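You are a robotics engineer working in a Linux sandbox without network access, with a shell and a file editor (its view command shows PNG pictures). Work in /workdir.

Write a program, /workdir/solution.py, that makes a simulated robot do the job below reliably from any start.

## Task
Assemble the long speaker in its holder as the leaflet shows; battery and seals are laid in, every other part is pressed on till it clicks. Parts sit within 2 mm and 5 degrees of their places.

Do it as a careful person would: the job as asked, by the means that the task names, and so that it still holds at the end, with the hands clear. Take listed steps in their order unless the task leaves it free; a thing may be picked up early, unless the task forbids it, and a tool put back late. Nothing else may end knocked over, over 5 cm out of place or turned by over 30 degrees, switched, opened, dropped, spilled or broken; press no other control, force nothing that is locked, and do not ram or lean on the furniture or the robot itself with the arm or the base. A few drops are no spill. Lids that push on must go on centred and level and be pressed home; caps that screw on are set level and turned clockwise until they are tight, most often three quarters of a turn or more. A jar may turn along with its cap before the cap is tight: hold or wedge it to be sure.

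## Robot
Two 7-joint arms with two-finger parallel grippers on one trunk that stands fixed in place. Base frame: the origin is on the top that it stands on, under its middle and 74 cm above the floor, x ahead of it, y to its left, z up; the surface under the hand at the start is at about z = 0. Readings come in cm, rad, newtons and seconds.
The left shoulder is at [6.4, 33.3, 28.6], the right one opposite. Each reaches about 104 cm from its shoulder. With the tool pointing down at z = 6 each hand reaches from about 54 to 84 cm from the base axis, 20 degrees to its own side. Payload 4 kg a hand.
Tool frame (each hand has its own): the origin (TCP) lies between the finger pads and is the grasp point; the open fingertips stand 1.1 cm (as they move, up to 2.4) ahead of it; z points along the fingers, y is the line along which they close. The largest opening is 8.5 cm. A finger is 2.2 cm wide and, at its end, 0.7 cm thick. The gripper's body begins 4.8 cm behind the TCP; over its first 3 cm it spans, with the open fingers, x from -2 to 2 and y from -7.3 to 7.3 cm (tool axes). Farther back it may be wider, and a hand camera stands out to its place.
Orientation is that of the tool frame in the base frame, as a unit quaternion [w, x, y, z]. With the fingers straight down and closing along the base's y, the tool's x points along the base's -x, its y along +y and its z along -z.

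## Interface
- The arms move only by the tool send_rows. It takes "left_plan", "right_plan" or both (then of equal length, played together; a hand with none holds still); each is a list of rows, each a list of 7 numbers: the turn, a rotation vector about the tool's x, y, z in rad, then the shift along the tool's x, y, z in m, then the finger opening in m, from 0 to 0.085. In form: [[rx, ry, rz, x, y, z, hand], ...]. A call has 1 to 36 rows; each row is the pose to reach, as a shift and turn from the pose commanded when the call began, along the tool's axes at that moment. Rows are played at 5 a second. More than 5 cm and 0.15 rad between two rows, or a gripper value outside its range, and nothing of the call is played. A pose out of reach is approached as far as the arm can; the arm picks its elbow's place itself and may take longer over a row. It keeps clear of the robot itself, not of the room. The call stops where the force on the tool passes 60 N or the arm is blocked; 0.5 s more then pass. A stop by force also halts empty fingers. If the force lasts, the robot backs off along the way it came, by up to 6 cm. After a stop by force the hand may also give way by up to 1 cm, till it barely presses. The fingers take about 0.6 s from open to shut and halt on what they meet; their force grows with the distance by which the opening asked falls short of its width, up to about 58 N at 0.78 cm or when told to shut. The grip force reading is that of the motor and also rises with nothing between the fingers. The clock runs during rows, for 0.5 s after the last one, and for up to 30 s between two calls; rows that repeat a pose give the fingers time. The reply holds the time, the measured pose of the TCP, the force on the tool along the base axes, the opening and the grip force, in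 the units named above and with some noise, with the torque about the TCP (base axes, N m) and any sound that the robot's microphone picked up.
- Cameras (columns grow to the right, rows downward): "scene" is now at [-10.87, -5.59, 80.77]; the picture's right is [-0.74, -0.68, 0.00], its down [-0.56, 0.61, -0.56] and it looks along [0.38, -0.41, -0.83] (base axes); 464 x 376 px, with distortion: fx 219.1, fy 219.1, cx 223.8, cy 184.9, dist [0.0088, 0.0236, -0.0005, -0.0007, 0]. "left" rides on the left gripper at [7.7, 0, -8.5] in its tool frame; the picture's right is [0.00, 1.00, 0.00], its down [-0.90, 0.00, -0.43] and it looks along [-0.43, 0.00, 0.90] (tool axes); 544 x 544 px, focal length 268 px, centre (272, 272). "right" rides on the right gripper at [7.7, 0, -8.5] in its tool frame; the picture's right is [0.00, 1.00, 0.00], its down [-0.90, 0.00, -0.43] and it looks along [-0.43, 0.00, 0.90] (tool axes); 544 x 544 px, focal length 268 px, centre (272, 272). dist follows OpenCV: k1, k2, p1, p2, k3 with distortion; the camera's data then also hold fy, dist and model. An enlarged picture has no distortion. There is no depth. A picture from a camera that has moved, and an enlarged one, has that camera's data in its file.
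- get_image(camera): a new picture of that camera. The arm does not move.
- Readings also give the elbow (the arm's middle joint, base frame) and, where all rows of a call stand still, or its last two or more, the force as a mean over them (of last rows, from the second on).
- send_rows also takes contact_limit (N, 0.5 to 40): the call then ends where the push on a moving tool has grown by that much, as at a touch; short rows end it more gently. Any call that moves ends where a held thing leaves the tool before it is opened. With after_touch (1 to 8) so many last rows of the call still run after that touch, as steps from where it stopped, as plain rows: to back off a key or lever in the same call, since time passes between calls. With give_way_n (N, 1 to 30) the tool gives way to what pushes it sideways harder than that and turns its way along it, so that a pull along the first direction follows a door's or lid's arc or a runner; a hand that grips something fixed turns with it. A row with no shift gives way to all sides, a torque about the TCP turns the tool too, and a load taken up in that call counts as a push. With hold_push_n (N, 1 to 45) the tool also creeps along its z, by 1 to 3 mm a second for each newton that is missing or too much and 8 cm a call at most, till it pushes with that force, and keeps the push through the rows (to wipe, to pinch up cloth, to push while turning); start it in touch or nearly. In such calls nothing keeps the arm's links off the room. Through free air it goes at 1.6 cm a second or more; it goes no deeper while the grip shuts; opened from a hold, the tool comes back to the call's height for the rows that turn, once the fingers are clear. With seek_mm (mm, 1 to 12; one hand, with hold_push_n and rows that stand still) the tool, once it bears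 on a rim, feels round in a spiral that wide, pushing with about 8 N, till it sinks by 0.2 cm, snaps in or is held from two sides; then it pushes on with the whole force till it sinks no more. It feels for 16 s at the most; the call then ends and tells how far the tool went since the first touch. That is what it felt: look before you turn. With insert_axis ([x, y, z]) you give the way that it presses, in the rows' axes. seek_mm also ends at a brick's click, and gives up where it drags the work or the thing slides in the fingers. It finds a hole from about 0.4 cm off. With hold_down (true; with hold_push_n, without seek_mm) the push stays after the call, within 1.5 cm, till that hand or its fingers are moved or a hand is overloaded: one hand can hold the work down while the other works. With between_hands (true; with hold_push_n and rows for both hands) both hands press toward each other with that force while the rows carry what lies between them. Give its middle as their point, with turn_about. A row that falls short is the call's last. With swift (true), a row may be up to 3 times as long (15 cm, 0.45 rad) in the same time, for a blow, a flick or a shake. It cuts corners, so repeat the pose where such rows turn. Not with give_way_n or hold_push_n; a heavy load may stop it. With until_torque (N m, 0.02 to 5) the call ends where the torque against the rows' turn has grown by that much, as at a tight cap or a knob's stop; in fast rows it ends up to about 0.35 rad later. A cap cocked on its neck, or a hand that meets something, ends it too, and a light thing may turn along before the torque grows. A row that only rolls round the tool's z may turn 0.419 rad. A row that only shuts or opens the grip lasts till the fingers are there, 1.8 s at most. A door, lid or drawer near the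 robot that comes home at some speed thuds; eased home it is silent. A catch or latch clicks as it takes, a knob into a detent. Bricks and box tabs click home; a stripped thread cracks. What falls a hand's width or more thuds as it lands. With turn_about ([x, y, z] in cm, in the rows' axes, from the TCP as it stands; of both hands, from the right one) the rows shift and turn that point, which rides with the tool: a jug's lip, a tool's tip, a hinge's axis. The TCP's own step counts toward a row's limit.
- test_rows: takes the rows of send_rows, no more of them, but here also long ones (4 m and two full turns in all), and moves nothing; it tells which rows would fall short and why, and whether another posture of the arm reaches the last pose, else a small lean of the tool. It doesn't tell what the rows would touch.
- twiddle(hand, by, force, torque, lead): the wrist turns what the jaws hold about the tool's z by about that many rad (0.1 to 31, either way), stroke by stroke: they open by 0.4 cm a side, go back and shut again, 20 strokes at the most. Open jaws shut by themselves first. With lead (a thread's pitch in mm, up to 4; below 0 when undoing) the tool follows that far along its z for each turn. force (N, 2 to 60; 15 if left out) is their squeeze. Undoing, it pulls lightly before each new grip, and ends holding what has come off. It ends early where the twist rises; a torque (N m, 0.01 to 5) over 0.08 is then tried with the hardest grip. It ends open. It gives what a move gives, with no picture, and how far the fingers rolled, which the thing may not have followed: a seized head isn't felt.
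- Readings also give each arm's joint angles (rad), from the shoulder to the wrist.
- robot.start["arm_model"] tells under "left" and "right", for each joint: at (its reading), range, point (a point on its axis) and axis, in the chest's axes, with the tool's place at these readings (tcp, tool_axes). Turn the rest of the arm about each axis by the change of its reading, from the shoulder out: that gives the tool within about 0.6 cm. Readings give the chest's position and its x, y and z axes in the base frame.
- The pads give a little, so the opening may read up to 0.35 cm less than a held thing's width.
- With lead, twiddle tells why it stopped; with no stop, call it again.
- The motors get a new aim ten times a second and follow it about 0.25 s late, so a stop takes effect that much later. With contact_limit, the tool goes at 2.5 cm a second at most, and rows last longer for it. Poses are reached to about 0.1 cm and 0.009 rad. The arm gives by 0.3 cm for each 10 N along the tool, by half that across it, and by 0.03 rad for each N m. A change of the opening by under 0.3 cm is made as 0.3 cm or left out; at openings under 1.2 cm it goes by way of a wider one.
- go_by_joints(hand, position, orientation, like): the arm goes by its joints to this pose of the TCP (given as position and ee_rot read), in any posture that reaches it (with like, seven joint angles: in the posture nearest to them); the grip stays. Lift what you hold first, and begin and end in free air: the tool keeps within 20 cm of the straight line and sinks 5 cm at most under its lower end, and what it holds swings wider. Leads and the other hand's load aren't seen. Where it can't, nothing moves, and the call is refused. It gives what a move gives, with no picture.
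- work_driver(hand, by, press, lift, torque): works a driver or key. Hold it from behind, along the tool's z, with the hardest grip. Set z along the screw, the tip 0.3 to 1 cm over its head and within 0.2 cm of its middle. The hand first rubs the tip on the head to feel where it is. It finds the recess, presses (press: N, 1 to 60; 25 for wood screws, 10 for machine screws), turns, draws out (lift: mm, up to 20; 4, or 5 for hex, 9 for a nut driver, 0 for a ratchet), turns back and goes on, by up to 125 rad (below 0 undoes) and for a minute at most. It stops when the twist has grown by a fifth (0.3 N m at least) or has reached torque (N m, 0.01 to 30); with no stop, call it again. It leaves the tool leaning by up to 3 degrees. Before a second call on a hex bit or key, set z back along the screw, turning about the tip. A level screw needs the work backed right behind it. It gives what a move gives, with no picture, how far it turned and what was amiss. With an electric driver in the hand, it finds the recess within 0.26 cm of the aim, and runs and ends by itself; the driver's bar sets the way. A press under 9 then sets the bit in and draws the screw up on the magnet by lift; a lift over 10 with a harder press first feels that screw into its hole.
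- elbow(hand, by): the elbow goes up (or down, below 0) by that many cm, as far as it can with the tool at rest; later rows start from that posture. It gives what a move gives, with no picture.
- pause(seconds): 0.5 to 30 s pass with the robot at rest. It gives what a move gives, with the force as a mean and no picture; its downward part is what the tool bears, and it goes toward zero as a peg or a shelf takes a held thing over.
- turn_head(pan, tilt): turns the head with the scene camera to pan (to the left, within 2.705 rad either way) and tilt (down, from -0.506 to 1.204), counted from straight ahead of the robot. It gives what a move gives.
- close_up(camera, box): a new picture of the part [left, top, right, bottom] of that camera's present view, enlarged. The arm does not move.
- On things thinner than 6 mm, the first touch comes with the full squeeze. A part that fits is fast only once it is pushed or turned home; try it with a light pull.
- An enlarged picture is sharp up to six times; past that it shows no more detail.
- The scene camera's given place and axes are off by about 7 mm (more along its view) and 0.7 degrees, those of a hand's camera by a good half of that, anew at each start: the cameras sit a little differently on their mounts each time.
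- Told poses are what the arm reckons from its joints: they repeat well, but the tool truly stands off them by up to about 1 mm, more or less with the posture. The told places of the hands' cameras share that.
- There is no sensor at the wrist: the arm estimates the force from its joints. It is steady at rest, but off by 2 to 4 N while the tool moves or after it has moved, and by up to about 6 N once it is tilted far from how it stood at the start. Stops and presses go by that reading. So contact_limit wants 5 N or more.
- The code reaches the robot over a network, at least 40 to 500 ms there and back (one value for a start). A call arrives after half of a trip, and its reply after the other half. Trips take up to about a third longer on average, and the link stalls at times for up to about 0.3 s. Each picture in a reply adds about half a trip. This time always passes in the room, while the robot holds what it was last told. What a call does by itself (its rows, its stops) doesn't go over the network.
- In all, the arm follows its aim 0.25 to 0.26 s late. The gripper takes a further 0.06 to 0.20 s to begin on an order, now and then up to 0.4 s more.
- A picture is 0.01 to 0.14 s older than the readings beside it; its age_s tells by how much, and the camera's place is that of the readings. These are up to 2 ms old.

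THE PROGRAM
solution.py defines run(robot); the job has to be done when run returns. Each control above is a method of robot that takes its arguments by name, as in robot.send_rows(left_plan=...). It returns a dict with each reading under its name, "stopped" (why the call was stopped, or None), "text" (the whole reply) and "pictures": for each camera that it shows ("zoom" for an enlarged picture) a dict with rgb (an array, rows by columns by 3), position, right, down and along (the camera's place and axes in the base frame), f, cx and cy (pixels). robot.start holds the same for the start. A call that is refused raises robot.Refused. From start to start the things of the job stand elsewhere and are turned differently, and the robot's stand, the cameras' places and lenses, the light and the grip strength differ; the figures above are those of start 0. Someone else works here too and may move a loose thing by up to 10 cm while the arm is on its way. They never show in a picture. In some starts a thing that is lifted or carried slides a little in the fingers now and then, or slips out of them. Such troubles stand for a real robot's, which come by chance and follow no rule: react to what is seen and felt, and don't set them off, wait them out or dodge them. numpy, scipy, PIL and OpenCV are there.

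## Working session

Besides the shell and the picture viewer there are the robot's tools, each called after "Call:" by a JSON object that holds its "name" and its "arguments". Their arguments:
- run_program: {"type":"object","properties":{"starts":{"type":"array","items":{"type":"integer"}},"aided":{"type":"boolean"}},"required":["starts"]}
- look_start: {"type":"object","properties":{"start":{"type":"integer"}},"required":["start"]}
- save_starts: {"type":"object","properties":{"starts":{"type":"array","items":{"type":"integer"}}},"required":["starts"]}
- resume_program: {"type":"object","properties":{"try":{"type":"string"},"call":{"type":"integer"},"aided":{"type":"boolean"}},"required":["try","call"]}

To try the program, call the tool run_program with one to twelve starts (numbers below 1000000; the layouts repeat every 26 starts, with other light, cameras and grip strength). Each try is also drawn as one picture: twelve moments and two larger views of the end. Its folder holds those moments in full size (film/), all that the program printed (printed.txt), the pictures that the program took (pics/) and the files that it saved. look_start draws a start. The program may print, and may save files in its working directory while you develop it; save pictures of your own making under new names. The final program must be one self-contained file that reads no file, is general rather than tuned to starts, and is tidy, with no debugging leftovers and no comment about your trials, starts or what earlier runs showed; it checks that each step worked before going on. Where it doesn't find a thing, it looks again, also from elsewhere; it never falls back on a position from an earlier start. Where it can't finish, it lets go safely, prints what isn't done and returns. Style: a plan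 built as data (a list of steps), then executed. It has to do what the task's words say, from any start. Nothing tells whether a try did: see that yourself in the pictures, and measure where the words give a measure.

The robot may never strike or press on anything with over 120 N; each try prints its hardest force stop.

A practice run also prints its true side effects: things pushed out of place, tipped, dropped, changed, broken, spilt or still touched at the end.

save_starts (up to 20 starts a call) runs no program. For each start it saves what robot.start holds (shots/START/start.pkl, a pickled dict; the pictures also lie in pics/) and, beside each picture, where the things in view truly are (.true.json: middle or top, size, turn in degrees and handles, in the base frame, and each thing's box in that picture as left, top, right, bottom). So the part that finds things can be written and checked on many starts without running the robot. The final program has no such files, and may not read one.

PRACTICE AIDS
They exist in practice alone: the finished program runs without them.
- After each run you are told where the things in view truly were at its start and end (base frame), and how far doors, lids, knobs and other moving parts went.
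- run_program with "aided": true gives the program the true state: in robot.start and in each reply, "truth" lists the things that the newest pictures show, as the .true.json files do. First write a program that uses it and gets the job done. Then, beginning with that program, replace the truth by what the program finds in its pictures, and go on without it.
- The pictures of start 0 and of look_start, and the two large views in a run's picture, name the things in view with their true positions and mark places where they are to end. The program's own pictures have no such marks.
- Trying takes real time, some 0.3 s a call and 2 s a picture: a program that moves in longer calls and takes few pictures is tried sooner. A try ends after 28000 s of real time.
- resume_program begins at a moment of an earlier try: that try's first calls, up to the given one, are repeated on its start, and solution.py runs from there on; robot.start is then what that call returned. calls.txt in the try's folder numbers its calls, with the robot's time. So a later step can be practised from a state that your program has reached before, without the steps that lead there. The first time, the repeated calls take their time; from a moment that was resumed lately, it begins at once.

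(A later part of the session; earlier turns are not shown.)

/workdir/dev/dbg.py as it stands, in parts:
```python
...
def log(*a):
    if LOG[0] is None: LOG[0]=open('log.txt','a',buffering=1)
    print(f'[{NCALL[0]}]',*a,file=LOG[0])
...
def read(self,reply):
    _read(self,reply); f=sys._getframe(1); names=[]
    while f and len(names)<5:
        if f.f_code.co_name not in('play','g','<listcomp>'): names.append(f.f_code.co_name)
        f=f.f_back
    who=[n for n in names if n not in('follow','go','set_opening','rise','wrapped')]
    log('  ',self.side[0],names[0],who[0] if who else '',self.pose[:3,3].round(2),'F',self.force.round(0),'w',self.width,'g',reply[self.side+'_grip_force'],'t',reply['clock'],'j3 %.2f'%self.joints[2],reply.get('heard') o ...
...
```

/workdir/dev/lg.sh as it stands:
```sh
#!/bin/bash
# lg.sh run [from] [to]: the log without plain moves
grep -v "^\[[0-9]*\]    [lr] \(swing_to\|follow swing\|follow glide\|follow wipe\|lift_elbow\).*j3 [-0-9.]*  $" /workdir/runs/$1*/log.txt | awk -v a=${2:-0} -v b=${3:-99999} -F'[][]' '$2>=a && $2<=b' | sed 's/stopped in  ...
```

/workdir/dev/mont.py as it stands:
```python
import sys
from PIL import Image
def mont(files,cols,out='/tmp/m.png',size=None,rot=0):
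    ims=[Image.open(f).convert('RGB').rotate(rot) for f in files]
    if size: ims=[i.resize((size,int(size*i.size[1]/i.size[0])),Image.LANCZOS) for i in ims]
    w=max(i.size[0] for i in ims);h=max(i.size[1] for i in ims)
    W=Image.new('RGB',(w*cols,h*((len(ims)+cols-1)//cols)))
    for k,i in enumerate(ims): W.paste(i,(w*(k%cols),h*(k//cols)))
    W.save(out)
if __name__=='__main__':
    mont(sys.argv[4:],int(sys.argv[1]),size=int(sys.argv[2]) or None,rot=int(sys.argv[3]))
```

```bash
cd /workdir; for s in 44 45 46 48; do echo == $s; W=185 dev/lg.sh 050_start$s | sed -n '/DROP/,$p' | grep "DROP\|TROUBLE\|IDENT\|INSPECT\|LAY_DOWN\|PERFORM\|set_opening take\|SEAT" | awk '!/IDENT.*match 0.[012]/' | head -${N:-42}; done | cut -c1-175 | head -120
```

```text
== 44
[52] DROP (2, 2) 0.3 [ 30.6 -37. 6.1]
[54] TROUBLE it is not between the fingers
[69] IDENT 030_identify_battery match 0.72 at [ 29.07 -36.67 2.64] up [0.12 0.3 0.95] tilt 19 9s
[69] INSPECT battery [ 29.1 -36.7 2.6] tilt 19 right lean -10 w 6.8 low 2.03 gcost 0.8 cost 8.2 close [-0.14 -0.99 -0. ] -> spot [ 16.7 -44. 0.6] tilt 11
[73] IDENT 033_identify_battery match 0.81 at [ 28.8 -36.45 2.46] up [0.12 0.3 0.95] tilt 19 13s
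[76] r set_opening take [ 28.97 -36.42 3.72] F [ 1. 1. -0.] w 6.88 g 19.7 t 165.2 j3 -0.01 
[77] LAY_DOWN [ 16.7 -44. 0.6] tilt 11
[92] IDENT 037_identify_battery match 0.67 at [ 17.06 -44.22 0.81] up [ 0. -0. 1.] tilt 0 6s
[92] INSPECT battery [ 17.1 -44.2 0.8] tilt 0 right lean 25 w 2.2 low 0.80 gcost 0.0 cost 17.6 close [-0.39 0.92 -0. ]
[96] IDENT 039_identify_battery match 0.62 at [ 17.19 -43.94 0.81] up [0. 0. 1.] tilt 0 9s
[99] r set_opening take [ 20.23 -42.68 3.44] F [ 3. -2. -0.] w 2.18 g 17.4 t 236.3 j3 -0.30 
[133] SEAT aside 0.12 above 0.19
[133] PERFORM battery clip real 329
[133] INSPECT clip [ 23.3 -23.9 0.6] tilt 0 right lean -15 w 1.4 low 0.62 gcost 0.0 cost 10.0 close [-0.46 -0.89 0. ]
[140] r set_opening take [ 23.37 -23.82 3.29] F [1. 0. 0.] w 1.41 g 22.3 t 328.7 j3 0.11 
[158] PERFORM board real 367
[158] INSPECT board [ 43. -27.8 2.2] tilt 0 right lean 0 w 1.6 low 0.96 gcost 0.0 cost 0.0 close [-0.88 -0.48 0. ]
[165] r set_opening take [ 42.81 -27.61 3.39] F [0. 1. 0.] w 1.59 g 17.7 t 374.8 j3 -0.02 
[188] PERFORM module real 416
[188] INSPECT module [ 43.6 -19.6 0.5] tilt 0 right lean 5 w 1.4 low 0.03 gcost 0.0 cost 4.2 close [ 0.81 -0.59 0. ]
[195] r set_opening take [ 43.47 -19.29 2.7 ] F [-1. 2. 5.] w 1.41 g 18.0 t 424.5 j3 0.04 
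[201] DROP (-3, 0.5) 0.3 [ 29.2 -39. 7.5]
[203] TROUBLE it is not between the fingers
[213] IDENT 058_identify_module match 0.59 at [ 27.73 -39.91 2.19] up [ 0.27 0.96 -0.06] tilt 93 15s
[213] TROUBLE no hand can take it from where it lies
[223] IDENT 066_identify_module match 0.61 at [ 27.72 -39.89 2.19] up [ 0.27 0.96 -0.05] tilt 93 21s
[223] TROUBLE no hand can take it from where it lies
[233] IDENT 074_identify_module match 0.59 at [ 27.72 -39.88 2.19] up [ 0.26 0.96 -0.06] tilt 93 19s
[233] TROUBLE no hand can take it from where it lies
[243] IDENT 082_identify_module match 0.66 at [ 27.73 -39.9 2.2 ] up [ 0.28 0.96 -0.06] tilt 93 26s
[243] TROUBLE no hand can take it from where it lies
== 45
[86] DROP (0, 3.2) 0.3 [ 22.1 -16.4 6.3]
[88] TROUBLE it is not between the fingers
[98] IDENT 035_identify_clip match 0.72 at [ 26.18 -19.25 0.65] up [-0. 0. -1.] tilt 180 5s
[98] INSPECT baffle [ 32.8 -16.3 0.8] tilt 0 left lean 0 w 5.6 low 0.45 gcost 0.0 cost 20.0 close [-0.9 0.43 0. ] -> spot [ 34.8 -16. 0. ] tilt 0
[105] l set_opening take [ 33.26 -16.04 2.49] F [ 0. -0. 2.] w 5.59 g 27.9 t 193.2 j3 -0.01 
[106] LAY_DOWN [ 34.8 -16. 0. ] tilt 0
[111] INSPECT clip [ 26.2 -19.2 0.7] tilt 180 left lean -20 w 1.4 low 0.05 gcost 1.0 cost 29.3 close [-0.44 -0.9 0. ] -> spot [ 23.2 -35.5 1.5] tilt 92
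[115] IDENT 038_identify_clip match 0.56 at [ 26.39 -19.29 0.66] up [ 0. -0. -1.] tilt 180 10s
[118] l set_opening take [ 27.84 -19.99 2.74] F [0. 0. 2.] w 1.39 g 24.1 t 227.6 j3 0.01 
[119] LAY_DOWN [ 23.2 -35.5 1.5] tilt 92
[142] IDENT 042_identify_clip match 0.64 at [ 22.43 -36.15 1.45] up [-0. 1. -0.] tilt 90 6s
[142] INSPECT clip [ 22.4 -36.2 1.5] tilt 90 left lean 0 w 1.4 low 1.65 gcost 0.0 cost 11.3 close [-0.75 0.66 -0. ] -> spot [ 6.9 -55.8 0.5] tilt 22
[152] IDENT 044_identify_clip match 0.66 at [ 22.77 -36.02 1.45] up [-0. 1. -0.] tilt 90 10s
[155] l set_opening take [ 22.7 -36.01 4.12] F [-0. 0. 2.] w 1.39 g 25.4 t 319.6 j3 -0.01 
[156] LAY_DOWN [ 6.9 -55.8 0.5] tilt 22
[179] IDENT 048_identify_clip match 0.61 at [ 6.52 -55.94 0.65] up [ 0. -0. 1.] tilt 0 7s
[179] INSPECT clip [ 6.5 -55.9 0.7] tilt 0 right lean -10 w 1.4 low 0.62 gcost 0.0 cost 6.6 close [-0.75 0.66 0. ]
[183] IDENT 050_identify_clip match 0.71 at [ 6.51 -56.03 0.65] up [ 0. -0. 1.] tilt 0 17s
[186] r set_opening take [ 6.35 -56.21 3.21] F [-1. -0. 1.] w 1.39 g 25.1 t 397.5 j3 0.02 
[217] PERFORM board real 481
[217] INSPECT board [12. -3.9 2.2] tilt 0 left lean -5 w 1.6 low 0.96 gcost 0.0 cost 6.7 close [-0.05 -1. 0. ]
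[232] l set_opening take [12.16 -4.06 3.49] F [-0. 1. 2.] w 1.6 g 27.2 t 484.3 j3 -0.04 
[258] PERFORM module real 560
[258] INSPECT module [ 9.2 -13.2 0.5] tilt 0 left lean 5 w 1.4 low 0.03 gcost 0.0 cost 5.1 close [-0.67 0.74 0. ]
[267] l set_opening take [ 9.63 -12.98 2.67] F [-1. 1. 2.] w 1.39 g 26.4 t 552.6 j3 -0.07 
[272] DROP (3, -2) 0.3 [ 17.1 -25.1 7.4]
[274] TROUBLE it is not between the fingers
[288] IDENT 067_identify_module match 0.39 at [ 19.16 -27.49 4.18] up [ 0.47 0.54 -0.7 ] tilt 134 25s
[289] IDENT 069_identify_module match 0.33 at [ 19.18 -26.88 3.06] up [ 0.19 0.83 -0.52] tilt 121 19s
[357] TROUBLE it is not to be found
[434] TROUBLE it is not to be found
[470] IDENT 239_identify_module match 0.40 at [ 18.74 -26.9 3.31] up [-0.44 0.47 -0.77] tilt 140 13s
[510] TROUBLE it is not to be found
[585] TROUBLE it is not to be found
== 46
[155] DROP (-2, 2) 0.3 [ 31.1 -47.9 6.2]
[157] TROUBLE it is not between the fingers
[167] IDENT 043_identify_board match 0.33 at [ 31.98 -52.32 4.74] up [0.9 0.43 0.04] tilt 88 11s
[168] IDENT 045_identify_board match 0.37 at [ 32.11 -52.7 7.92] up [-0.96 -0.26 0.05] tilt 87 12s
[170] IDENT 049_identify_board match 0.38 at [ 32.23 -41.26 7.49] up [-0.86 -0.5 0.02] tilt 89 14s
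[171] IDENT 051_identify_board match 0.52 at [ 43.92 -53.84 3.6 ] up [ 0. 1. -0.] tilt 90 16s
[171] INSPECT board [ 43.9 -53.8 3.6] tilt 90 right lean -10 w 0.6 low 2.75 gcost 0.8 cost 7.8 close [-0.02 -1. 0. ] -> spot [ 36.7 -73.4 0.5] tilt 12
[175] TROUBLE it is no longer where it was
[187] IDENT 061_identify_board match 0.39 at [ 53.07 -56.02 7.52] up [-0.96 0.18 0.21] tilt 78 18s
[188] IDENT 063_identify_board match 0.45 at [ 53.06 -46.64 7.73] up [-0.98 0.03 0.2 ] tilt 78 13s
[189] INSPECT board [ 53.1 -46.6 7.7] tilt 78 right lean 0 w 4.4 low 8.38 gcost 2.3 cost 8.3 close [ 0. -1. -0.] -> spot [ 32.6 -69.2 0.7] tilt 10
[193] IDENT 067_identify_board match 0.30 at [ 52.77 -46.88 7.69] up [-0.98 0.03 0.2 ] tilt 78 22s
[193] TROUBLE it is no longer where it was
[206] IDENT 077_identify_board match 0.41 at [ 53.05 -55.87 7.58] up [-0.88 0.43 0.2 ] tilt 78 15s
[215] IDENT 085_identify_board match 0.45 at [ 46.84 -57.13 3.79] up [-0. -0. 1.] tilt 0 20s
[218] INSPECT board [ 46.8 -57.1 3.8] tilt 0 right lean 0 w 1.6 low 0.96 gcost 0.0 cost 0.5 close [ 1. -0.02 0. ]
[222] IDENT 093_identify_board match 0.35 at [ 47.22 -56.99 3.78] up [-0. 0. 1.] tilt 0 22s
[222] TROUBLE it is no longer where it was
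[233] IDENT 099_identify_board match 0.37 at [ 52.99 -57.38 7.85] up [-0.95 -0.22 0.21] tilt 78 12s
[246] IDENT 115_identify_board match 0.34 at [ 24.5 -79.41 1.73] up [ 0.27 -0.6 -0.75] tilt 139 11s
[266] IDENT 133_identify_board match 0.41 at [ 44.72 -55.58 3.79] up [ 0. -0. 1.] tilt 0 9s
[268] IDENT 137_identify_board match 0.30 at [ 31.72 -36.14 7.31] up [-0.98 0.21 -0.02] tilt 91 16s
[280] IDENT 149_identify_board match 0.37 at [ 50.2 -78.58 3.41] up [-0.33 0.76 -0.57] tilt 125 12s
[289] IDENT 157_identify_board match 0.40 at [ 44.16 -46.26 3.78] up [-0. -0. 1.] tilt 0 12s
[290] IDENT 159_identify_board match 0.34 at [ 31.15 -38.98 7.48] up [-0.96 -0.26 -0.09] tilt 95 16s
[293] TROUBLE it is not to be found
[305] IDENT 175_identify_board match 0.37 at [ 31.12 -51.9 7.5 ] up [-0.93 -0.35 -0.09] tilt 95 13s
[313] IDENT 181_identify_board match 0.33 at [ 25.63 -39.9 4.78] up [ 0.85 -0.53 0.07] tilt 86 14s
[314] IDENT 183_identify_board match 0.45 at [ 29.83 -47.79 6.96] up [ 0. 1. -0.] tilt 90 15s
[315] IDENT 185_identify_board match 0.33 at [ 51.71 -57.3 5.77] up [-0.74 -0.37 0.56] tilt 56 14s
[317] IDENT 189_identify_board match 0.40 at [ 25.61 -52.57 4.72] up [ 0.95 -0.3 0.07] tilt 86 14s
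[317] INSPECT board [ 29.8 -47.8 7. ] tilt 90 right lean -10 w 0.6 low 4.81 gcost 0.8 cost 7.8 close [0. 1. 0.] -> spot [ 28.5 -68.9 0.5] tilt 12
[323] TROUBLE it is no longer where it was
[338] IDENT 204_identify_board match 0.61 at [ 43.73 -50. 3.44] up [0.03 0.96 0.27] tilt 75 9s
[338] INSPECT board [ 43.7 -50. 3.4] tilt 75 right lean 0 w 0.6 low 3.55 gcost 1.0 cost 6.2 close [-0.01 -1. 0. ] -> spot [ 32.8 -69.2 0.3] tilt 6
[342] TROUBLE it is no longer where it was
[352] IDENT 210_identify_board match 0.42 at [ 46.01 -46.94 3.79] up [0. 0. 1.] tilt 0 11s
[353] IDENT 212_identify_board match 0.50 at [ 45.76 -56.13 3.81] up [ 0. 1. -0.] tilt 90 12s
[356] IDENT 218_identify_board match 0.41 at [ 53.05 -56.11 7.54] up [-0.96 0.2 0.21] tilt 78 9s
[356] INSPECT board [ 45.8 -56.1 3.8] tilt 90 right lean -10 w 0.6 low 4.26 gcost 1.7 cost 8.7 close [-0.15 0.99 0. ] -> spot [ 36.6 -73.3 0.5] tilt 12
[360] IDENT 220_identify_board match 0.32 at [ 45.37 -56.55 3.81] up [-0. 1. -0.] tilt 90 15s
[360] TROUBLE it is no longer where it was
== 48
[108] DROP (4, 0.8) 0.3 [ 24.8 -35.3 6.4]
[110] TROUBLE it is not between the fingers
[124] IDENT 045_identify_clip match 0.70 at [ 23.82 -36.88 1.84] up [ 0. -0. -1.] tilt 180 10s
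[124] INSPECT clip [ 23.8 -36.9 1.8] tilt 180 right lean -20 w 3.2 low 1.51 gcost 1.3 cost 30.3 close [ 0.28 -0.96 -0. ] -> spot [ 35.5 -63. 1.4] tilt 92
[129] TROUBLE it is no longer where it was
[139] IDENT 052_identify_clip match 0.70 at [ 23.84 -36.91 1.84] up [ 0. -0. -1.] tilt 180 12s
[139] INSPECT clip [ 23.8 -36.9 1.8] tilt 180 right lean -20 w 3.2 low 1.24 gcost 1.3 cost 30.5 close [ 0.28 -0.96 -0. ] -> spot [ 35.5 -63. 1.4] tilt 92
[144] TROUBLE it is no longer where it was
[154] IDENT 059_identify_clip match 0.70 at [ 23.83 -36.87 1.84] up [-0. 0. -1.] tilt 180 12s
```

```bash
cd /workdir && W=185 dev/lg.sh 050_start48 124 130 | cut -c1-150; ls runs/050_start46/*round.jpg | sed -n 3,5p; python dev/mont.py 3 520 0 runs/050_start44/058_*.jpg runs/050_start45/069_*.jpg runs/050_start45/067_*.jpg runs/050_start46/183_*.jpg runs/050_start48/045_*.jpg runs/050_start48/048_*.jpg
```

```text
[124] RECOG 044_recognise_clip match 0.00 at [ 22.88 -38.02 1.38] 0
[124] IDENT 045_identify_clip match 0.70 at [ 23.82 -36.88 1.84] up [ 0. -0. -1.] tilt 180 10s
[124] INSTALL battery clip
[124] choose took 3.2
[124] INSPECT clip [ 23.8 -36.9 1.8] tilt 180 right lean -20 w 3.2 low 1.51 gcost 1.3 cost 30.3 close [ 0.28 -0.96 -0. ] -> spot [ 35.5 -63. 1.4] tilt
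[128] FIND 046_align_shell match 0.72 [-0.026 -0.004 -0.061 -0. 0. 0.001] at [ 24.03 -35.03 -0.06] -90
[129] RECOG 047_recognise_clip match 0.00 at [ 23.82 -36.88 1.84] 0
[129] IDENT 048_identify_clip match 0.00 at [ 23.85 -36.84 1.84] up [-0. 0. -1.] tilt 180 18s
[129] TROUBLE it is no longer where it was
[129] RECOVER 
[130] r set_opening free_hand [ 24.23 -36.78 8.65] F [-1. 2. 0.] w 6.04 g 0.1 t 330.9 j3 0.01 
runs/050_start46/040_round.jpg
runs/050_start46/054_round.jpg
runs/050_start46/068_round.jpg
```

View /tmp/m.png

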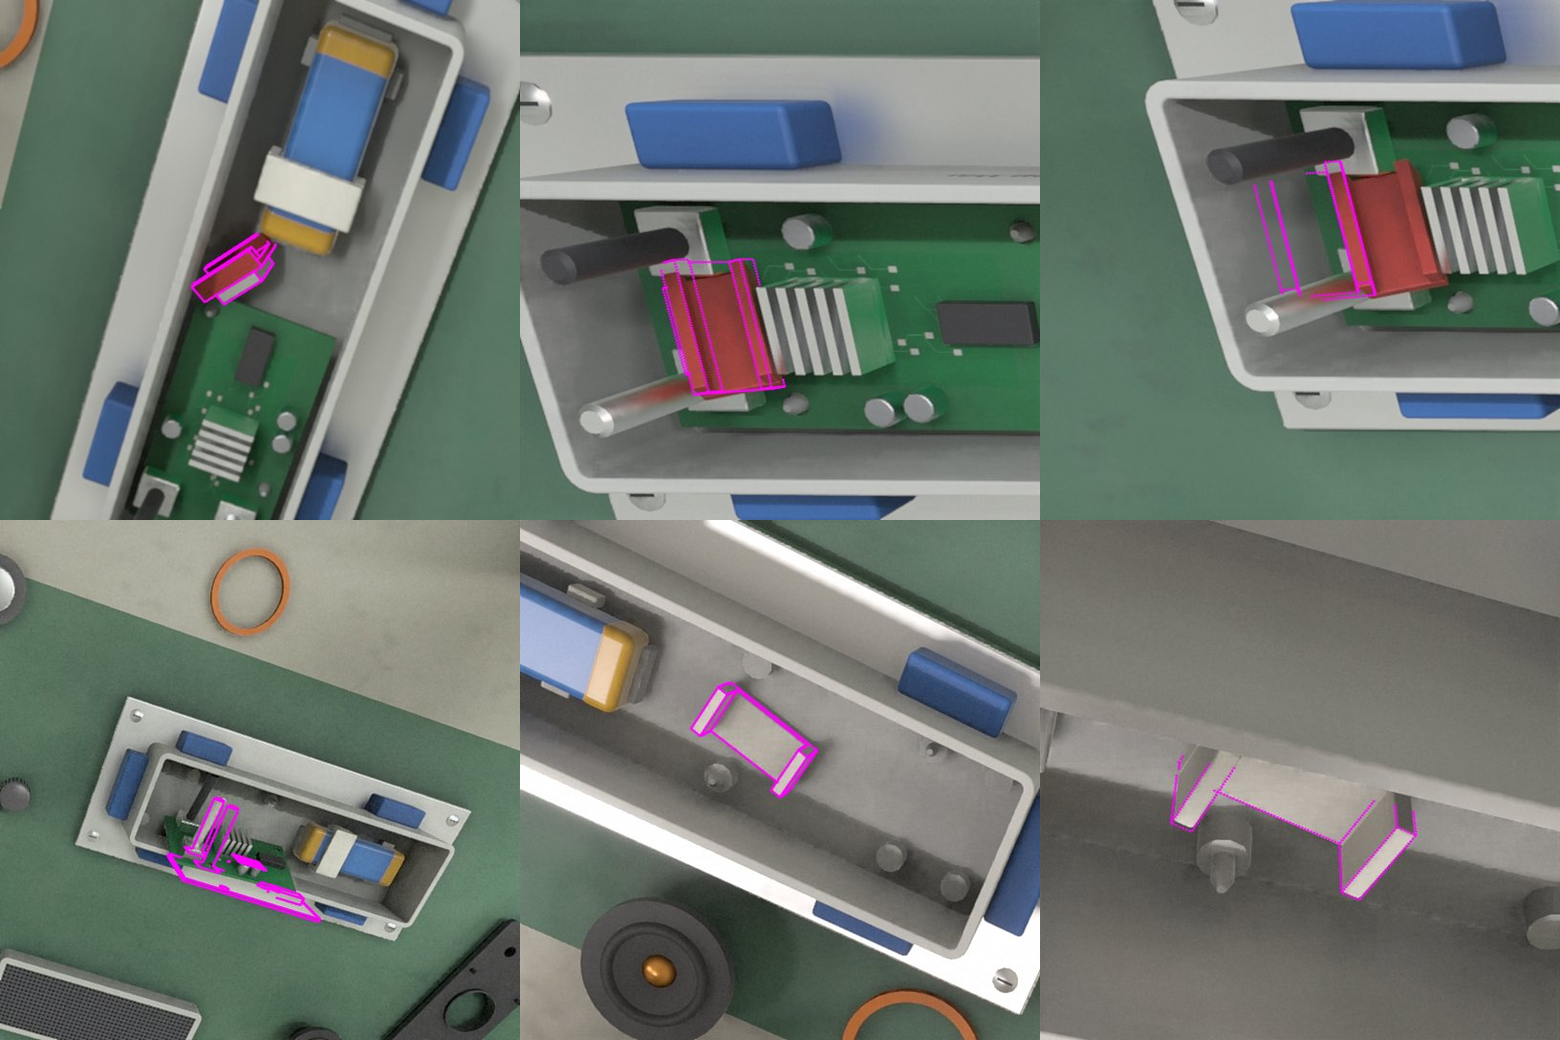

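```bash
cd /workdir && cat > dev/slips.py <<'EOF'
import re,glob,sys,numpy as np
num=r'\[\s*(-?[\d.]+)\s+(-?[\d.]+)\s+(-?[\d.]+)\s*\]'
picks=0
for f in sorted(glob.glob('/workdir/runs/0*/log.txt')):
    if f.split('/')[-2][:3]<(sys.argv[1] if len(sys.argv)>1 else '035'): continue
    L=open(f).read().split('\n'); shell=None; grip=None; step=''; last=None; drop=False; n=0; out=[]
    for l in L:
        if 'confirm_workplace_holder' in l or 'sight_shell_shell' in l:
            m=re.search('at '+num,l); shell=np.array(m.groups(),float) if m else shell
        if 'PERFORM' in l: step=l.split('PERFORM')[1].split('real')[0].strip()
        if 'DROP' in l: drop=True
        m=re.search(num+r' F .* w ([\d.]+) g ([\d.]+) t ([\d.]+)',l)
        if m:
            last=(np.array(m.groups()[:3],float),float(m[6]),l.split()[2:4])
            if 'set_opening take' in l: grip=last; drop=False; n+=1
        if 'TROUBLE' in l and ('between the fingers' in l or 'slid' in l or 'slipped' in l) and not drop and grip and shell is not None and last[1]>grip[1]:
            out.append('   %-14s %s dt %.1f moved %.1f  rel shell %s %s'%(step,'slid' if 'slid' in l else 'LOST',last[1]-grip[1],np.linalg.norm((last[0]-grip[0])[:2]),(last[0]-shell).round(1),last[2])); grip=None
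    if out: print(f.split('/')[-2],n,'picks'); print('\n'.join(out))
EOF
python dev/slips.py
```

```text
035_start27 2 picks
   battery clip   LOST dt 3.9 moved 2.2  rel shell [-8.1  9.5  6.5] ['follow', 'glide']
035_start28 2 picks
   battery        LOST dt 3.7 moved 5.2  rel shell [-5.8  9.1  9.4] ['follow', 'glide']
037_start29 3 picks
   battery clip   LOST dt 4.7 moved 6.2  rel shell [-2.5 14.1 11.1] ['follow', 'glide']
037_start32 2 picks
   battery clip   LOST dt 15.3 moved 12.4  rel shell [-0.   3.5  9.4] ['follow', 'lower']
044_start36 17 picks
   board          slid dt 14.5 moved 35.9  rel shell [-0.2 -5.1  9.5] ['follow', 'glide']
   first seal     LOST dt 6.2 moved 12.8  rel shell [ 16.  -16.8   5.5] ['follow', 'glide']
   second driver  LOST dt 4.2 moved 2.5  rel shell [-11.5 -13.1   8.4] ['follow', 'glide']
   bass disc      LOST dt 5.7 moved 8.1  rel shell [ -3.  -12.8  11. ] ['follow', 'glide']
044_start37 3 picks
   battery clip   LOST dt 18.3 moved 17.6  rel shell [0.3 3.5 5.6] ['press', 'press']
044_start38 10 picks
   battery clip   LOST dt 13.8 moved 20.6  rel shell [0.1 3.7 7.5] ['follow', 'lower']
045_start40 4 picks
   board          LOST dt 4.8 moved 0.9  rel shell [-3.8 18.8  8.3] ['follow', 'glide']
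046_start39 15 picks
                  LOST dt 37.4 moved 7.1  rel shell [-9.7  3.1 18.2] ['swing_to', 'swing_to']
048_start47 17 picks
   second seal    LOST dt 1.7 moved 0.1  rel shell [ -4.9 -24.    4. ] ['follow', 'free_hand']
048_start49 6 picks
   baffle         slid dt 6.6 moved 12.4  rel shell [ 0.  -0.1  9.8] ['follow', 'glide']
050_start48 3 picks
   battery        LOST dt 5.3 moved 4.3  rel shell [ 2.5 11.2  9.6] ['follow', 'glide']
```

```bash
cd /workdir && wc -l src/*.py && ls runs | tail -5
```

```text
   263 src/a_geom.py
   222 src/b_models.py
   185 src/c_vision.py
   220 src/d_arms.py
   290 src/e_room.py
   118 src/f_survey.py
   128 src/f_tumbled.py
   149 src/g_scene.py
   584 src/h_job.py
  2159 total
049_start39
050_start44
050_start45
050_start46
050_start48
```

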